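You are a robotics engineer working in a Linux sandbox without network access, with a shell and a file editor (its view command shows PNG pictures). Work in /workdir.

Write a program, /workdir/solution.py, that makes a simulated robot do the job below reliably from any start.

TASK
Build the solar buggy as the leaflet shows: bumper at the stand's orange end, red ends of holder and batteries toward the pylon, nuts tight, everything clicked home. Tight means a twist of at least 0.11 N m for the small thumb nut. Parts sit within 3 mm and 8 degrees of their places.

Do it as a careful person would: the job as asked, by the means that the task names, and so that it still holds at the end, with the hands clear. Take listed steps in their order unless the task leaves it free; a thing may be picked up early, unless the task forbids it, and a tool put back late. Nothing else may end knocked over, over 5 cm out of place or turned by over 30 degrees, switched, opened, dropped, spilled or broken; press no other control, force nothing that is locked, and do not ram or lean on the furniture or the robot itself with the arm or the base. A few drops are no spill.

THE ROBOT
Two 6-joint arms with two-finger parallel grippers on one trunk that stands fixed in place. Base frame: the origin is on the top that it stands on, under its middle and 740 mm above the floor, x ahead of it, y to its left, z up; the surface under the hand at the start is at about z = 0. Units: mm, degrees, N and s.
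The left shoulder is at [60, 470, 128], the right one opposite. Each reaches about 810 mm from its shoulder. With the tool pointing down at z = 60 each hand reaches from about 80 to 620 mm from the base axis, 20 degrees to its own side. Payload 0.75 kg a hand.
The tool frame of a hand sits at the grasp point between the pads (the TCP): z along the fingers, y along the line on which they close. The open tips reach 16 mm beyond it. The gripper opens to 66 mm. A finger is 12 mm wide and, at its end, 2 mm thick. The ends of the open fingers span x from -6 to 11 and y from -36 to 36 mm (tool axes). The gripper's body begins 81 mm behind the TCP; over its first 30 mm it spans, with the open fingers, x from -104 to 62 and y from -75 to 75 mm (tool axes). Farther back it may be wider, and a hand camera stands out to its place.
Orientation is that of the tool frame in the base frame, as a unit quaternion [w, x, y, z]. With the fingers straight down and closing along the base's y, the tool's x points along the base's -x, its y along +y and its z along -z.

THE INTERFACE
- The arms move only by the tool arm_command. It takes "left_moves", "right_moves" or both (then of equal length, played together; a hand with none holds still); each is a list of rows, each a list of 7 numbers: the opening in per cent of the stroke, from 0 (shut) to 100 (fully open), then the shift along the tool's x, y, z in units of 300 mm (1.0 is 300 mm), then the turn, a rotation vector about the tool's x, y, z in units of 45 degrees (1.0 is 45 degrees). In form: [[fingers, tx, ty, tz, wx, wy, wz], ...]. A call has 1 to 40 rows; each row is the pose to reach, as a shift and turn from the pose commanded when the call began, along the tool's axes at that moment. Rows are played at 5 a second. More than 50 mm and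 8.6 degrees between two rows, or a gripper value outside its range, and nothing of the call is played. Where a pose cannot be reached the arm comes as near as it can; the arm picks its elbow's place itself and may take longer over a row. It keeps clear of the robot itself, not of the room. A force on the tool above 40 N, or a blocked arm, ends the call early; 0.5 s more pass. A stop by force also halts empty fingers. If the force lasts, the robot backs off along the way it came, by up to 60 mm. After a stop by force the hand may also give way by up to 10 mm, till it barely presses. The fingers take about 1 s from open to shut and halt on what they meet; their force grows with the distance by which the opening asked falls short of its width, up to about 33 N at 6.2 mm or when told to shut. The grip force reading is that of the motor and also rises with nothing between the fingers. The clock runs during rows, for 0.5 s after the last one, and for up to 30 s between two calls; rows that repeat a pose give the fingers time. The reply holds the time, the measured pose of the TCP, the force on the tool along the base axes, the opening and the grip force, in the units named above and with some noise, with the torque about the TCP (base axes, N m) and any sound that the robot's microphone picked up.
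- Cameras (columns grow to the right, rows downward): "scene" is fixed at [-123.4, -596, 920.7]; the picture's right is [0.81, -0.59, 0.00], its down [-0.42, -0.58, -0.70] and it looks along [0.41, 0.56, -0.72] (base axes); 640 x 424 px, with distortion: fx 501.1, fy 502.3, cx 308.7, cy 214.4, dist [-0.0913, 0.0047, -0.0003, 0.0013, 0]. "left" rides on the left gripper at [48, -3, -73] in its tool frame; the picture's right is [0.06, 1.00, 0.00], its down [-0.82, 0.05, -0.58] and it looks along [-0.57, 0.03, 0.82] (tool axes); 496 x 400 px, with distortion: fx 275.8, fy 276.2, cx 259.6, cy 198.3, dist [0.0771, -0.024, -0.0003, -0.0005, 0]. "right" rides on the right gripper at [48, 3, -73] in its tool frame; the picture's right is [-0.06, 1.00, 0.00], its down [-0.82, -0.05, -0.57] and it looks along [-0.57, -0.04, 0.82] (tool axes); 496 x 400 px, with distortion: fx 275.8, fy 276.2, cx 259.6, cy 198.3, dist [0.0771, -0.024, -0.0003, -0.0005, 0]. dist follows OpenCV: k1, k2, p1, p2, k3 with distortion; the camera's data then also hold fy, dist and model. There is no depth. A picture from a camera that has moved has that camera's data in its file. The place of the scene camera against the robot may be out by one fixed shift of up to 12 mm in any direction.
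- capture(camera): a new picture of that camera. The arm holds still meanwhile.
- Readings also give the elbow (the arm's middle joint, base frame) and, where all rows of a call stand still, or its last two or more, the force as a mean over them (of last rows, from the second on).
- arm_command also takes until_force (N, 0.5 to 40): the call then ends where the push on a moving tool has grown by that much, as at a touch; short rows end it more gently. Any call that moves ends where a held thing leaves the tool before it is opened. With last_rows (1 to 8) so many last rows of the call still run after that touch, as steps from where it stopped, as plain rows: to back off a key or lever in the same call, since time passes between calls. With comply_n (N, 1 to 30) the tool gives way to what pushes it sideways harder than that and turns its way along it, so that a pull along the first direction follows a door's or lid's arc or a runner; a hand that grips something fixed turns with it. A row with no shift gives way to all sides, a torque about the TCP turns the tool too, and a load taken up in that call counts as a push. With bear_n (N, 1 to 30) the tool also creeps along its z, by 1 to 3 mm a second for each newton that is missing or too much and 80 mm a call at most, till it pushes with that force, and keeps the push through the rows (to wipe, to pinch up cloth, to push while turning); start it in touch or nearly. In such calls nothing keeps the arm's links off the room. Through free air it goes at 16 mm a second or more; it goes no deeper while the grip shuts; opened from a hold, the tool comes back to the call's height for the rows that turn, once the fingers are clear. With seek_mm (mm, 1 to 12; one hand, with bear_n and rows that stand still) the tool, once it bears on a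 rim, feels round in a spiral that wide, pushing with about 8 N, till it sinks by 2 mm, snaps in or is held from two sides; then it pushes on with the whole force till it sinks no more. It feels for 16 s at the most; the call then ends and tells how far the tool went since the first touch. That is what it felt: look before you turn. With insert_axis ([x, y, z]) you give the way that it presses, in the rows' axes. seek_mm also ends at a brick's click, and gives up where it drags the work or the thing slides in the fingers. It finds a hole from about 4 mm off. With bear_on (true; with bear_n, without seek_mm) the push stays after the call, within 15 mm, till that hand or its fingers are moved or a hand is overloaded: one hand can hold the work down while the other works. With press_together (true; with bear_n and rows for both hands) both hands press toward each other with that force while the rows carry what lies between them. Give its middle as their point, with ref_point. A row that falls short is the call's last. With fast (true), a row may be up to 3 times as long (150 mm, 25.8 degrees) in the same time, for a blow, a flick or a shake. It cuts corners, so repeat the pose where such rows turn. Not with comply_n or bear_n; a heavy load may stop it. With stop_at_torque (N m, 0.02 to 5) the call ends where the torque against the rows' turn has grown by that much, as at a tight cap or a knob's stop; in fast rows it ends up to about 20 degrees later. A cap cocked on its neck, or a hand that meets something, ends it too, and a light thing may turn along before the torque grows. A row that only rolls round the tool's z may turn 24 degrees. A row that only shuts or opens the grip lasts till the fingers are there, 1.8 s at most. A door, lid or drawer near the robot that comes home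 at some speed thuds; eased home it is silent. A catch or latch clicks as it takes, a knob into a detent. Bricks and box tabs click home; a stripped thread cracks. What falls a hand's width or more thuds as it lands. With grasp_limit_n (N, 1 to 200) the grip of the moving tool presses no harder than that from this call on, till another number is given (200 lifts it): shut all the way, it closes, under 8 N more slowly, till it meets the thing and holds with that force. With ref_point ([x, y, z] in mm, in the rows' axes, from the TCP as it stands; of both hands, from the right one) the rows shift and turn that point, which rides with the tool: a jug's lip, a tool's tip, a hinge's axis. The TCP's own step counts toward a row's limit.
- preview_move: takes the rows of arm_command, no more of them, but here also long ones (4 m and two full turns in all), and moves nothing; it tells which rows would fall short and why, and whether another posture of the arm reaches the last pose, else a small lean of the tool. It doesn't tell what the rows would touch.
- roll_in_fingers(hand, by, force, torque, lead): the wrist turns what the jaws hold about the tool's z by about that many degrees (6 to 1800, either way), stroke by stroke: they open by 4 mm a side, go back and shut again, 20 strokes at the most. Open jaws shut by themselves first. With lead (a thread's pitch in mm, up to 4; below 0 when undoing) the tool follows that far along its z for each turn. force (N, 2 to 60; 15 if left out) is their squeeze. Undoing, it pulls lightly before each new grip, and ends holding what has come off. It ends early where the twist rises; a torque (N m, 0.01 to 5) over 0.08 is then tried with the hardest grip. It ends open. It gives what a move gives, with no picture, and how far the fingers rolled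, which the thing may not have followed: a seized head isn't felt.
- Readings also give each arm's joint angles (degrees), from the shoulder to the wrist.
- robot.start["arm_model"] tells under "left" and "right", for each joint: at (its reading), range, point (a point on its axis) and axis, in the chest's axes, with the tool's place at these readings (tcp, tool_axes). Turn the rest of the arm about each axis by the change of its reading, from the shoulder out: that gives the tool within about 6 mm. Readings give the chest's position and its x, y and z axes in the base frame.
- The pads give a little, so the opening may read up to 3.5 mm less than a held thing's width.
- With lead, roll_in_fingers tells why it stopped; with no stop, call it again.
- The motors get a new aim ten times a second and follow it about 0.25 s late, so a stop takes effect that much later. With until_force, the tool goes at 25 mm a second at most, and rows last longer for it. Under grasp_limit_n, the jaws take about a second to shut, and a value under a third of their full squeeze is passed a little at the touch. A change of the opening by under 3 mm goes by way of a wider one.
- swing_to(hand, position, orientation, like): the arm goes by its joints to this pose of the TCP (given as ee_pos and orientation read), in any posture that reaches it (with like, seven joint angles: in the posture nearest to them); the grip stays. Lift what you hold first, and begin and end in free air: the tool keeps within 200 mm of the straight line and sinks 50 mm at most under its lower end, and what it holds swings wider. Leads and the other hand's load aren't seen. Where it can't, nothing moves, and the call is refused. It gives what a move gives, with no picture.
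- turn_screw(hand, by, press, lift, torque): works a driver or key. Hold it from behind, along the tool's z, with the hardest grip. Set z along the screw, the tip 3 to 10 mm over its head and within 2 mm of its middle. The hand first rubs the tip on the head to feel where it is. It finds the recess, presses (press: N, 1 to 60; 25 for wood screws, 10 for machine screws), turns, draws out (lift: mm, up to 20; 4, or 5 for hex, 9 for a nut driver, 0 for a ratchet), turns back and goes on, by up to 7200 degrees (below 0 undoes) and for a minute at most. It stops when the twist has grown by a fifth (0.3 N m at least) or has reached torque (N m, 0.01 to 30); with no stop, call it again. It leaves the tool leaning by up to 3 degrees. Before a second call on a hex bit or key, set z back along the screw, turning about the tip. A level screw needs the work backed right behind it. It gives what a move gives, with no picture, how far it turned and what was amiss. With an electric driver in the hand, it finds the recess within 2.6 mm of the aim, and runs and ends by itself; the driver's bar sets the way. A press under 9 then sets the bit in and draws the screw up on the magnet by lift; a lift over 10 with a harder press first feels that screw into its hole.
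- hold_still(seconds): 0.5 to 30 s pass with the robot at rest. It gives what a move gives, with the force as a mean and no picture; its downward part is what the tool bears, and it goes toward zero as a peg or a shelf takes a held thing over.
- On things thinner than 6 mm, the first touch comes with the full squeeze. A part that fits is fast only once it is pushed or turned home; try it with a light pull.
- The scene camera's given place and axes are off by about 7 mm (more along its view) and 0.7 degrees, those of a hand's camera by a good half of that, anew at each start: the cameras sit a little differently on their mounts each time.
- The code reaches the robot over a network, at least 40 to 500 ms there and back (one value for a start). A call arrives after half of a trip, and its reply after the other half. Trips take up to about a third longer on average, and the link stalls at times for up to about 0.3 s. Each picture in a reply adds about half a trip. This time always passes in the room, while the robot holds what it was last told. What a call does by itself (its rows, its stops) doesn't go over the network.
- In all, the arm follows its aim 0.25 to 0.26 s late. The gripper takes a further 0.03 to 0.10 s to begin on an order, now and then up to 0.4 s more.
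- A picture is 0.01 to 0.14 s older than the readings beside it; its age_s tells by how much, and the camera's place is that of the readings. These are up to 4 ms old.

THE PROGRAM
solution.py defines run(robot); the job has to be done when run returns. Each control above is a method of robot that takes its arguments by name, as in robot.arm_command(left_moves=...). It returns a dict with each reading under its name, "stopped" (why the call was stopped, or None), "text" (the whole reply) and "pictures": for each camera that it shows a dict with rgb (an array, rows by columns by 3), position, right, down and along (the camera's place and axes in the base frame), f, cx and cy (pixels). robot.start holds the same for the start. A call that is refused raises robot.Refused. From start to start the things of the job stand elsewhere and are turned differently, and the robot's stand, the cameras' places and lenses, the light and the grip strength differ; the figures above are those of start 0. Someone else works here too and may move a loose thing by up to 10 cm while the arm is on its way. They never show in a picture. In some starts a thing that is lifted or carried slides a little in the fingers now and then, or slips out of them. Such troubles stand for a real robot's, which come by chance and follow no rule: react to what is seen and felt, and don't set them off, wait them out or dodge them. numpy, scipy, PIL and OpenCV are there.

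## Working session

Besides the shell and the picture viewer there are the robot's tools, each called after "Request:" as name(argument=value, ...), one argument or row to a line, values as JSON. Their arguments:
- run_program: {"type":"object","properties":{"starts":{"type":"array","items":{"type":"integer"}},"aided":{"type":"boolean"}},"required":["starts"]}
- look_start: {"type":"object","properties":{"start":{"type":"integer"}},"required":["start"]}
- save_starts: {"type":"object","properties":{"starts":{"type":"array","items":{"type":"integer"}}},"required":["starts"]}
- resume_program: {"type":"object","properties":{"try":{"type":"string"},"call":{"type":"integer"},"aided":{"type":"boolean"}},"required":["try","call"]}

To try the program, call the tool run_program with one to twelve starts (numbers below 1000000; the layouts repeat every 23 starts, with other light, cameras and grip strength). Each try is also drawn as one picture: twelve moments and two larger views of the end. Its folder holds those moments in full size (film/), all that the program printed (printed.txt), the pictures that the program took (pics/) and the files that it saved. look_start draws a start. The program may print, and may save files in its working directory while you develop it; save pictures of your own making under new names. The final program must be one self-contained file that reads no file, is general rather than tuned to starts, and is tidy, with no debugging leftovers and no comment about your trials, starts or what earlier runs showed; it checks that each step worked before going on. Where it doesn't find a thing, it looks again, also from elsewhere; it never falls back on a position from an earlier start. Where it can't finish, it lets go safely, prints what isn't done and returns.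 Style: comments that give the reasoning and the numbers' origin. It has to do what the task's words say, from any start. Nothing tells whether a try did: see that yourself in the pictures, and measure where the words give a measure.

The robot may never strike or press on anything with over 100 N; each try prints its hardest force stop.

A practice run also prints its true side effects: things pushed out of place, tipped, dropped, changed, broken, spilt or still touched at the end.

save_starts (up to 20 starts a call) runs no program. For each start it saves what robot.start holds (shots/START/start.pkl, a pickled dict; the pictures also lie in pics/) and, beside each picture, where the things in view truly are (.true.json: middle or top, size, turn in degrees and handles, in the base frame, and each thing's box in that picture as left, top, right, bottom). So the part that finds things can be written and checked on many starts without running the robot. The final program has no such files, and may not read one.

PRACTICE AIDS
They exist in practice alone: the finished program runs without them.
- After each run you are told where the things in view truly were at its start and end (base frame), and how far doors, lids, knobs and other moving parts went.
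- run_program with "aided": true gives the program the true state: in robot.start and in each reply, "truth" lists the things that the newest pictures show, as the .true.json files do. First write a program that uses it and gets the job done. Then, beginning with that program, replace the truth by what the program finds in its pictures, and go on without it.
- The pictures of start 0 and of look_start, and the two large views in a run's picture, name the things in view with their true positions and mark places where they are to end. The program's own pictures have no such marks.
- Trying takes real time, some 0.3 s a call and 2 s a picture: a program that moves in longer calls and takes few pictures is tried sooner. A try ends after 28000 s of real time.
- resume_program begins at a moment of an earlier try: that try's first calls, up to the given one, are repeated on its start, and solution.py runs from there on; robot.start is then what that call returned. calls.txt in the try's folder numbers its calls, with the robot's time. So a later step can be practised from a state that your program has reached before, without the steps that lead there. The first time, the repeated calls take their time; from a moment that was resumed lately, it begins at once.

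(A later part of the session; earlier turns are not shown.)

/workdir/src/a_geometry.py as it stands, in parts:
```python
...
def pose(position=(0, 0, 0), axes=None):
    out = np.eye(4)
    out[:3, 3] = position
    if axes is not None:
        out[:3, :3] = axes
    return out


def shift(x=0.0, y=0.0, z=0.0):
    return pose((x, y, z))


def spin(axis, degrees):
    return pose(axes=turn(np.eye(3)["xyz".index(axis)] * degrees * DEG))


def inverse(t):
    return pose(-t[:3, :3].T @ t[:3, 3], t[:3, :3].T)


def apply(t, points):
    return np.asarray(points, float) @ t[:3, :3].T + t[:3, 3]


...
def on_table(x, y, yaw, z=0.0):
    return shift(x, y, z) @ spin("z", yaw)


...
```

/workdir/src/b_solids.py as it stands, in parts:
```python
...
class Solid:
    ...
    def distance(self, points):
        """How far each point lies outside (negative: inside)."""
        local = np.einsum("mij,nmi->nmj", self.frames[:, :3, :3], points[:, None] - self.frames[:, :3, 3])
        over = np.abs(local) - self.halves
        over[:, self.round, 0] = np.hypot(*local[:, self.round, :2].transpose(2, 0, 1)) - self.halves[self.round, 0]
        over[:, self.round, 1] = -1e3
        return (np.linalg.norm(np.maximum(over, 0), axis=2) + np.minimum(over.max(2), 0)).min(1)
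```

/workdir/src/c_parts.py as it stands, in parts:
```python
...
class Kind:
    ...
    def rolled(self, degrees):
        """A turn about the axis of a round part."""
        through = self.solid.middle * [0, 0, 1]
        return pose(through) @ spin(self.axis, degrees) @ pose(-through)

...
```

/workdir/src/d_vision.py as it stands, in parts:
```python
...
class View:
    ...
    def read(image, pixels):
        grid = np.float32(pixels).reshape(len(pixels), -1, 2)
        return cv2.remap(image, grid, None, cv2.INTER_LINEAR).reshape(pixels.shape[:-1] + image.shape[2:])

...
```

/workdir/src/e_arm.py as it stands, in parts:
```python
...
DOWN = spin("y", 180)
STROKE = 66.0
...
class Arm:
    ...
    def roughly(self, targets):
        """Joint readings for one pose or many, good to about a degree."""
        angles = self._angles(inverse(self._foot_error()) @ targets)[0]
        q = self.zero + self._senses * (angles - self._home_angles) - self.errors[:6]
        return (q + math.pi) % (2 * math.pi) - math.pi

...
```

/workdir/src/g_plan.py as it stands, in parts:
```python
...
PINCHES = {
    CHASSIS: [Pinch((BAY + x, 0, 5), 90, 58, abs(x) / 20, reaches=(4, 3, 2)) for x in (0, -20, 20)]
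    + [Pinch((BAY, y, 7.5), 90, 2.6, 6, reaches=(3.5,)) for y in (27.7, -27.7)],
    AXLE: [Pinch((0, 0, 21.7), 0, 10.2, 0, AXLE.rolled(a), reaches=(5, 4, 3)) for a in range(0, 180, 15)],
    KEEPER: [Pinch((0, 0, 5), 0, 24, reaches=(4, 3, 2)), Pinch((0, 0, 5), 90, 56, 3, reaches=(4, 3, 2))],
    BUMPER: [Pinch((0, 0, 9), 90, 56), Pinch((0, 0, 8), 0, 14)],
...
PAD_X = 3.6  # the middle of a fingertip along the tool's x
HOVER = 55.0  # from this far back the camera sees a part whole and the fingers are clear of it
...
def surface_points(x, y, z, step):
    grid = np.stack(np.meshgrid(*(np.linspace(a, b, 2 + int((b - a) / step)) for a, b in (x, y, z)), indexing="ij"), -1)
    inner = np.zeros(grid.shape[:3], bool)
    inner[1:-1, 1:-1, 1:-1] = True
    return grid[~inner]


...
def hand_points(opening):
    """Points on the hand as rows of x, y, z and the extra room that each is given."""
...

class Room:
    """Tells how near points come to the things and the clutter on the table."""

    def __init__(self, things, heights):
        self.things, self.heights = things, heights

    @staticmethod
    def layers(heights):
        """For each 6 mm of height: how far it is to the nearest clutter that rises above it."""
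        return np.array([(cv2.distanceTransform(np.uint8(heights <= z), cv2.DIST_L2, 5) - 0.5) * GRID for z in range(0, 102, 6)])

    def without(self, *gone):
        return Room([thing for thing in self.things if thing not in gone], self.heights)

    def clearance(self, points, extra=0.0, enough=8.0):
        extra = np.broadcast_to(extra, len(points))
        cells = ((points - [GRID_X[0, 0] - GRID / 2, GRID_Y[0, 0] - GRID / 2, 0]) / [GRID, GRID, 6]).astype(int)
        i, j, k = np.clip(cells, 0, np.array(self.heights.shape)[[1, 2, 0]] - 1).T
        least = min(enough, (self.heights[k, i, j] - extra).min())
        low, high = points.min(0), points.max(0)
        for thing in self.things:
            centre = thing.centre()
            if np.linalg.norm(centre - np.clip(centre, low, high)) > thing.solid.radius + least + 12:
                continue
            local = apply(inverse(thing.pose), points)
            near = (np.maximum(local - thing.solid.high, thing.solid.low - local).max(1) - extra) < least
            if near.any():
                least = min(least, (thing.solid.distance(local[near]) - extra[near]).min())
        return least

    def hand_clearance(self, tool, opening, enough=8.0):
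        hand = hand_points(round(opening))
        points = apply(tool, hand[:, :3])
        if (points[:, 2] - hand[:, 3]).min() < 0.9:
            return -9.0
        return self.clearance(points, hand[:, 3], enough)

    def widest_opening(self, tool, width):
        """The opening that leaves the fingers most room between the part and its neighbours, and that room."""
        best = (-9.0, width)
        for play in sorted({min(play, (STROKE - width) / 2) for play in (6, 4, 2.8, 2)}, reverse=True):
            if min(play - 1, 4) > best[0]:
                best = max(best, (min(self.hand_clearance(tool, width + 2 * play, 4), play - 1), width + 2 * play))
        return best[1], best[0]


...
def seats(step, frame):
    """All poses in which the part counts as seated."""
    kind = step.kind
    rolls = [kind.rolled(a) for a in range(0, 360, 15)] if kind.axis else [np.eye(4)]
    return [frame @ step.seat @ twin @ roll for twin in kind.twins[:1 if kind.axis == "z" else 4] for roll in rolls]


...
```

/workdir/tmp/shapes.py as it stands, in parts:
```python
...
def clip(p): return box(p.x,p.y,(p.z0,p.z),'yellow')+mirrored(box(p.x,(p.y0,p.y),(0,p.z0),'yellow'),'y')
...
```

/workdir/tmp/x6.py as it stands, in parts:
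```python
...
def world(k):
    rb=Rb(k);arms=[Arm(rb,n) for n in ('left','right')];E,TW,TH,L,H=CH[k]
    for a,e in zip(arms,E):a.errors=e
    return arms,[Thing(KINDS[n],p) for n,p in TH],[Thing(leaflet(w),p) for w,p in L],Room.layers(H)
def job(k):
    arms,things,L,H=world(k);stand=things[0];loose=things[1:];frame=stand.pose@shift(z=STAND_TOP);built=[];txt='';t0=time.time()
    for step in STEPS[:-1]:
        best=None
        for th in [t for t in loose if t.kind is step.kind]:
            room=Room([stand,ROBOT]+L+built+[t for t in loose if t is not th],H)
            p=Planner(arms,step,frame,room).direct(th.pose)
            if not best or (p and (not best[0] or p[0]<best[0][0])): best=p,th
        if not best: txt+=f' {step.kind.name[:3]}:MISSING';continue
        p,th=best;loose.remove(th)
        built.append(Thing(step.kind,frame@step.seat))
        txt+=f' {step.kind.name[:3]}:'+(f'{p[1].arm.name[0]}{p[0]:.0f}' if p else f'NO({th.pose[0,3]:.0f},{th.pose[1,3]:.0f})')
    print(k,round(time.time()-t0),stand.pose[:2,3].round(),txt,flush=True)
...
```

```bash
cd /workdir && python3 - <<'E'
s=open('src/g_plan.py').read()
a=s.index('class Room:')
s=s[:a]+'''class Room:
    """Tells how near points come to the things and the clutter on the table."""

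    def __init__(self, things, layers):
        self.things, self.layers, self._openings = things, layers, {}

    @staticmethod
    def layered(heights):
        """For each 6 mm of height: how far it is to the nearest clutter that rises above it."""
        return np.array([(np.minimum(cv2.distanceTransform(np.uint8(heights <= z), cv2.DIST_L2, 5), 99) - 0.5) * GRID
                         for z in range(0, 102, 6)])

    def distances(self, points, enough):
        """Each point's distance from the nearest obstacle, up to enough."""
        cells = ((points - [GRID_X[0, 0] - GRID / 2, GRID_Y[0, 0] - GRID / 2, 0]) / [GRID, GRID, 6]).astype(int)
        i, j, k = np.clip(cells, 0, np.array(self.layers.shape)[[1, 2, 0]] - 1).T
        least = np.minimum(self.layers[k, i, j], enough)
        low, high, farthest = points.min(0), points.max(0), np.max(enough)
        for thing in self.things:
            centre = thing.centre()
            if np.linalg.norm(centre - np.clip(centre, low, high)) < thing.solid.radius + farthest:
                local = apply(inverse(thing.pose), points)
                near = np.maximum(local - thing.solid.high, thing.solid.low - local).max(1) < least
                if near.any():
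                    least[near] = np.minimum(least[near], thing.solid.distance(local[near]))
        return least

    def hand_clearance(self, tool, opening, enough):
        hand = hand_points(round(opening))
        points, extra = apply(tool, hand[:, :3]), hand[:, 3]
        if (points[:, 2] - extra).min() < 0.9:
            return -9.0
        return (self.distances(points, extra + enough) - extra).min()

    def widest_opening(self, tool, width):
        """The opening that leaves the fingers most room between the part and its neighbours, and that room."""
        key = width, (np.r_[tool[:3, 3] * 3, tool[:3, 1:3].ravel() * 100].round() + 0).tobytes()
        if key not in self._openings:
            best = (-9.0, width)
            for play in sorted({min(play, (STROKE - width) / 2) for play in (1.9, 2.8, 4, 6)}):
                clear = min(self.hand_clearance(tool, width + 2 * play, 4), play - 0.5)
                if clear < max(best[0], -1):
                    break
                best = clear, width + 2 * play
            self._openings[key] = best[::-1]
        return self._openings[key]


class Grasp:
    """A pose of the tool in the part's frame."""

    def __init__(self, kind, pinch, t, cost):
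        self.kind, self.pinch, self.width, self.pose, self.cost = kind, pinch, pinch.width, t, cost

    @functools.cached_property
    def fits(self):
        """Whether the hand is clear of the part itself."""
        hand, solid = hand_points(round(self.width + 3)), self.kind.solid
        points = apply(self.pose, hand[:, :3])
        near = np.maximum(points - solid.high, solid.low - points).max(1) < 10
        return not near.any() or (solid.distance(points[near]) - hand[near, 3]).min() > 0.3


@functools.lru_cache(None)
def grasps(kind):
    """All ways to put the fingers on the part's pinches."""
    return [Grasp(kind, pinch, pinch.frame @ spin("y", roll) @ DOWN @ spin("z", flip) @ shift(-PAD_X, 0, reach - 16),
                  pinch.cost + 0.4 * (pinch.reaches[0] - reach))
            for pinch in PINCHES[kind] for roll in range(-180, 180, 10) for flip in (0, 180) for reach in pinch.reaches]


def awkwardness(arm, tools, widths):
    """A cost for each tool pose from its lean and the joints' limits; inf where it's out of the question."""
    cost = np.full(tools.shape[:-2], np.inf)
    lean = np.degrees(np.arccos(np.clip(-tools[..., 2, 2], -1, 1)))
    tips = (tools[..., 2, 3] + 16 * tools[..., 2, 2] + PAD_X * tools[..., 2, 0] - 5 * np.abs(tools[..., 2, 0])
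            - (widths / 2 + 4) * np.abs(tools[..., 2, 1]))
    chosen = (lean < 56) & (tips > 0.9)
    margin = np.minimum(*(arm.margin(arm.roughly(tools[chosen] @ shift(z=-back))) for back in (0, HOVER)))
    cost[chosen] = np.where(margin > 0, (lean[chosen] / 15) ** 2 + 12 / (np.abs(margin) + 4), np.inf)
    return cost


class Stance:
    """An arm with its hand round a part at t: the opening to use, and a cost."""

    def __init__(self, arm, grasp, t, opening, cost):
        self.arm, self.grasp, self.part, self.opening, self.cost = arm, grasp, t, opening, cost


def stance(arm, grasp, t, room, way_out=(0, 0, 45)):
    """Checks a grasp on a part at t, which comes or goes by the shift way_out. None where it won't do."""
    tool = t @ grasp.pose
    cost = awkwardness(arm, tool[None], grasp.width)[0]
    if np.isinf(cost) or arm.margin(arm.roughly(pose(way_out) @ tool)) < 0 or not grasp.fits:
        return None
    opening, clear = room.widest_opening(tool, grasp.width)
    if clear < 0.5 or any(room.hand_clearance(other, opening, 1) < 0.5 for other in (tool @ shift(z=-HOVER), pose(way_out) @ tool)):
        return None
    return Stance(arm, grasp, t, opening, cost + 6 / (clear + 0.5) - 1.3)


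class Planner:
    """Chooses arm and grasp for a step, with a stop on the table where no one grasp serves both ends."""

    def __init__(self, arms, step, frame, room):
        self.arms, self.step, self.kind, self.room = arms, step, step.kind, room
        rolls = [self.kind.rolled(a) for a in range(0, 360, 15)] if self.kind.axis else [np.eye(4)]
        self.seats = np.array([frame @ step.seat @ twin @ roll for twin in self.kind.twins for roll in rolls])
        self.grasps = grasps(self.kind)
        self.poses, self.widths, self.costs = (np.array([getattr(grasp, name) for grasp in self.grasps])
                                               for name in ("pose", "width", "cost"))
        self.seat_costs = self.bounds(self.seats[:, None])
        self._ends = {}

    def bounds(self, t):
        """The least that each arm's grasps can cost on a part at t."""
        return np.array([awkwardness(arm, t @ self.poses, self.widths) for arm in self.arms])

    def end(self, a, k):
        """The best stance for seating the part with arm a and grasp k."""
        if (a, k) not in self._ends:
            best = None
            for seat in np.argsort(self.seat_costs[a, :, k], kind="stable")[:8]:
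                if self.seat_costs[a, seat, k] < (best.cost - 0.2 if best else np.inf):
                    option = stance(self.arms[a], self.grasps[k], self.seats[seat], self.room, -self.step.way * (self.step.lead_in + 25))
                    best = option if option and (not best or option.cost < best.cost) else best
            self._ends[a, k] = best
        return self._ends[a, k]

    def cheapest(self, bounds, check, count=1, tries=300):
        """Checks arms and grasps in the order of their bounds; gives the best (cost, ...) that check returns."""
        found = []
        for index in np.argsort(bounds, axis=None, kind="stable"):
            a, k = np.unravel_index(index, bounds.shape)
            if not tries or bounds[a, k] >= (found[count - 1][0] - 0.3 if len(found) >= count else np.inf):
                break
            if self.grasps[k].fits:
                tries, result = tries - 1, check(a, k)
                found = sorted(found + [result], key=lambda entry: entry[0]) if result else found
        return found[:count]

    def direct(self, t):
        """(cost, stance at the start, stance at the seat) for a part at t, or None."""
        def check(a, k):
            end = self.end(a, k)
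            start = end and stance(self.arms[a], self.grasps[k], t, self.room)
            return start and (self.costs[k] + start.cost + 2 * end.cost, start, end)
        return next(iter(self.cheapest(self.costs + self.bounds(t) + 2 * self.seat_costs.min(1), check)), None)

    def free_spots(self):
        """Places on the table with room for the part, and a cost that is lower where there is more."""
        spots = np.array([(x, y, 0) for x in range(110, 500, 20) for y in range(-360, 361, 20)], float)
        room = np.min([self.room.distances(spots + [0, 0, z], 200.0) for z in (3, 14, 35)], 0)
        spare = room - np.linalg.norm((self.kind.solid.high - self.kind.solid.low)[:2]) / 2 * (0.4 if self.kind is CHASSIS else 1)
        return spots[spare > 10], 60 / np.minimum(spare[spare > 10], 50)

    def stopover(self, t, rest):
        """(cost, stance at the start, stance on the table) that leaves the part lying in rest, well placed to go on."""
        level = np.array([on_table(0, 0, yaw) @ rest.pose for yaw in range(0, 360, 30)])
        lying = (np.degrees(np.arccos(np.clip(-(rest.pose @ self.poses)[:, 2, 2], -1, 1))) / 15) ** 2
        lying[np.isinf(np.min([self.bounds(shift(330, y) @ level[j]).min(0) for y in (250, -250) for j in (0, 3)], 0))] = np.inf

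        def first(a, k):
            start = stance(self.arms[a], self.grasps[k], t, self.room)
            return start and (self.costs[k] + start.cost + lying[k], start, lying[k])

        def last(a, k):
            end = self.end(a, k)
            return end and (self.costs[k] + 2 * end.cost + lying[k], end, lying[k])
        legs = [self.cheapest(self.costs + self.bounds(t) + lying, first, 10)]
        if rest is self.kind.rests[0]:
            legs.append(self.cheapest(self.costs + 2 * self.seat_costs.min(1) + lying, last, 10))
        spots, crowding = self.free_spots()
        if not all(legs) or not len(spots):
            return None
        places = np.array([pose(spot) for spot in spots])[:, None] @ level
        costs = [np.array([cost - lean + awkwardness(leg.arm, places @ leg.grasp.pose, leg.grasp.width) for cost, leg, lean in options])
                 for options in legs]
        bounds = sum(cost.min(0) for cost in costs) + crowding[:, None]
        outline = apply(pose(self.kind.solid.middle), surface_points(*np.outer(self.kind.solid.high - self.kind.solid.low, [-0.5, 0.5]), 12))
        for index in np.argsort(bounds, axis=None, kind="stable")[:150]:
            i, j = np.unravel_index(index, bounds.shape)
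            if np.isfinite(bounds[i, j]) and self.room.distances(apply(places[i, j], outline), 8.0).min() > 7:
                chosen = [options[cost[:, i, j].argmin()][1] for options, cost in zip(legs, costs)]
                there = [stance(leg.arm, leg.grasp, places[i, j], self.room) for leg in chosen]
                if all(there):
                    return bounds[i, j], chosen[0], there[0]
        return None
'''
open('src/g_plan.py','w').write(s)
E
cd tmp && python3 - <<'E'
s=open('x6.py').read()
s=s.replace('Room.layers(H)','Room.layered(H)').replace("p=Planner(arms,step,frame,room).direct(th.pose)","""P=Planner(arms,step,frame,room);p=P.direct(th.pose)
            if not p or p[0]>22:
                o=P.stopover(th.pose,th.kind.rests[0])
                if o and (not p or o[0]+8<p[0]):
                    p2=P.direct(o[2].part);p=(o[0]+8,o[1],p2[1].arm.name[0]+f'{p2[0]:.0f}' if p2 else 'NO')""").replace("f'{p[1].arm.name[0]}{p[0]:.0f}' if p","f'{p[1].arm.name[0]}{p[0]:.0f}'+('>'+p[2] if isinstance(p[2],str) else '') if p")
open('x6.py','w').write(s)
E
export OMP_NUM_THREADS=1 OPENBLAS_NUM_THREADS=1; time python3 x6.py | sort -n
```

```text
0 21 [334. -13.]  cha:r3 axl:r3 axl:l4 kee:l11>r1 kee:l14>l1 bum:l24>r13 swi:r4 hol:l13>r2 bat:l8 bat:l15 spa:r1 spa:r7 pan:r2 nut:r1 nut:r3 pyl:r6 mot:r9 cli:l2
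1 16 [337.  -9.]  cha:r7 axl:r2 axl:l2 kee:r1 kee:l18>l1 bum:l24>r13 swi:r13 hol:l2 bat:l9 bat:NO(665,307) spa:r1 spa:r3 pan:r3 nut:r1 nut:r3 pyl:r7 mot:r10 cli:r7
2 16 [288. -10.]  cha:l3 axl:l9 axl:l4 kee:r7 kee:l18>l1 bum:l24>r13 swi:r18 hol:l2 bat:l8 bat:l10 spa:r2 spa:r2 pan:r1 nut:r1 nut:r3 pyl:r3 mot:r5 cli:r3
3 18 [338. -65.]  cha:r4 axl:r3 axl:l3 kee:l11>r1 kee:l1 bum:l24>r13 swi:r3 hol:l13 bat:l14 bat:l19>r8 spa:r2 spa:r3 pan:r1 nut:r1 nut:r2 pyl:r3 mot:r5 cli:r10
4 13 [343. -59.]  cha:r7 axl:r2 axl:l2 kee:l11>r1 kee:l3 bum:l24>r13 swi:r3 hol:NO(674,192) bat:l14 bat:l21>r8 spa:r1 spa:r2 pan:r1 nut:r1 nut:r2 pyl:r3 mot:r5 cli:r3
5 11 [336.  38.]  cha:l5 axl:r2 axl:l2 kee:l8 kee:l1 bum:l24>r13 swi:r3 hol:l2 bat:l8 bat:l8 spa:r2 spa:r7 pan:r3 nut:r2 nut:r7 pyl:r14 mot:r16 cli:r15
6 11 [ 284. -107.]  cha:r3 axl:r2 axl:r2 kee:l11>r1 kee:l1 bum:r21 swi:r5 hol:l12>r2 bat:r8 bat:r14 spa:r1 spa:r2 pan:r1 nut:r2 nut:r3 pyl:r1 mot:r4 cli:r1
7 11 [334.  43.]  cha:l3 axl:r3 axl:l3 kee:l9 kee:NO(647,344) bum:l24>r13 swi:r3 hol:l2 bat:l8 bat:l8 spa:r2 spa:r7 pan:r3 nut:r2 nut:r7 pyl:r14 mot:r17 cli:r14
8 14 [ 291. -112.]  cha:r3 axl:r2 axl:l3 kee:r1 kee:l2 bum:l24>r13 swi:r23>r3 hol:l11>r2 bat:l16 bat:l18>r8 spa:r1 spa:r3 pan:r1 nut:r1 nut:r2 pyl:r2 mot:r3 cli:r1
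9 15 [337. -11.]  cha:r7 axl:r3 axl:l2 kee:r1 kee:l15>l1 bum:l24>r13 swi:r3 hol:l2 bat:l10 bat:l30>r10 spa:r1 spa:l1 pan:r2 nut:r1 nut:r3 pyl:r7 mot:r9 cli:r7
10 11 [286.  44.]  cha:l3 axl:r2 axl:l2 kee:l4 kee:l3 bum:l24>r13 swi:r3 hol:l2 bat:l8 bat:l10 spa:r1 spa:r7 pan:r3 nut:r2 nut:r7 pyl:r7 mot:r9 cli:r8
11 13 [339. -12.]  cha:l11 axl:r2 axl:l3 kee:r7 kee:l1 bum:NO(312,205) swi:r3 hol:l2 bat:l8 bat:l14 spa:r1 spa:l1 pan:r2 nut:r1 nut:r3 pyl:r7 mot:r9 cli:r9
12 14 [336.  -9.]  cha:r7 axl:r3 axl:l2 kee:l11>r1 kee:l1 bum:l24>r13 swi:r3 hol:l2 bat:l10 bat:l25>r11 spa:r1 spa:r3 pan:r2 nut:r1 nut:r3 pyl:r7 mot:r9 cli:r7
13 14 [284. -62.]  cha:r3 axl:r3 axl:l2 kee:r1 kee:l1 bum:l25>r13 swi:r2 hol:l4 bat:l9 bat:l21>r8 spa:r2 spa:r1 pan:r1 nut:r1 nut:r3 pyl:r2 mot:r4 cli:r2
14 18 [285.  38.]  cha:l3 axl:r2 axl:l2 kee:l4 kee:l1 bum:l24>r13 swi:r4 hol:l16>l2 bat:l11 bat:NO(433,373) spa:r2 spa:l2 pan:r3 nut:r1 nut:l2 pyl:r7 mot:l9 cli:NO(339,-8)
15 14 [336. -58.]  cha:r5 axl:r2 axl:l4 kee:r1 kee:l1 bum:l24>r13 swi:r2 hol:l7 bat:l18 bat:NO(394,7) spa:r1 spa:r1 pan:r3 nut:r1 nut:r4 pyl:r3 mot:r4 cli:r3
16 18 [294. -61.]  cha:r3 axl:r11 axl:l7 kee:r8 kee:l1 bum:l24>r13 swi:r14>r2 hol:l5 bat:r8 bat:l15 spa:r2 spa:r1 pan:r1 nut:r1 nut:r2 pyl:r2 mot:r4 cli:r2
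17 12 [332. -63.]  cha:r5 axl:r2 axl:l2 kee:l12>r1 kee:NO(629,176) bum:NO(278,304) swi:r2 hol:l12 bat:l14 bat:l19>r8 spa:r1 spa:r1 pan:r1 nut:r1 nut:r2 pyl:r3 mot:r4 cli:r15>l2
18 17 [340. -65.]  cha:r4 axl:r2 axl:l2 kee:l11>r1 kee:l1 bum:l24>r13 swi:r6 hol:l12 bat:l15 bat:l29>r8 spa:r2 spa:r2 pan:r1 nut:r1 nut:r3 pyl:r3 mot:r4 cli:r3
19 12 [346.  40.]  cha:l5 axl:r2 axl:l2 kee:l8 kee:l1 bum:l25>r13 swi:r3 hol:l2 bat:l8 bat:l8 spa:l2 spa:r7 pan:r4 nut:r3 nut:r8 pyl:r14 mot:r16 cli:r14
real	2m26.528s
user	4m47.042s
sys	0m0.239s
```

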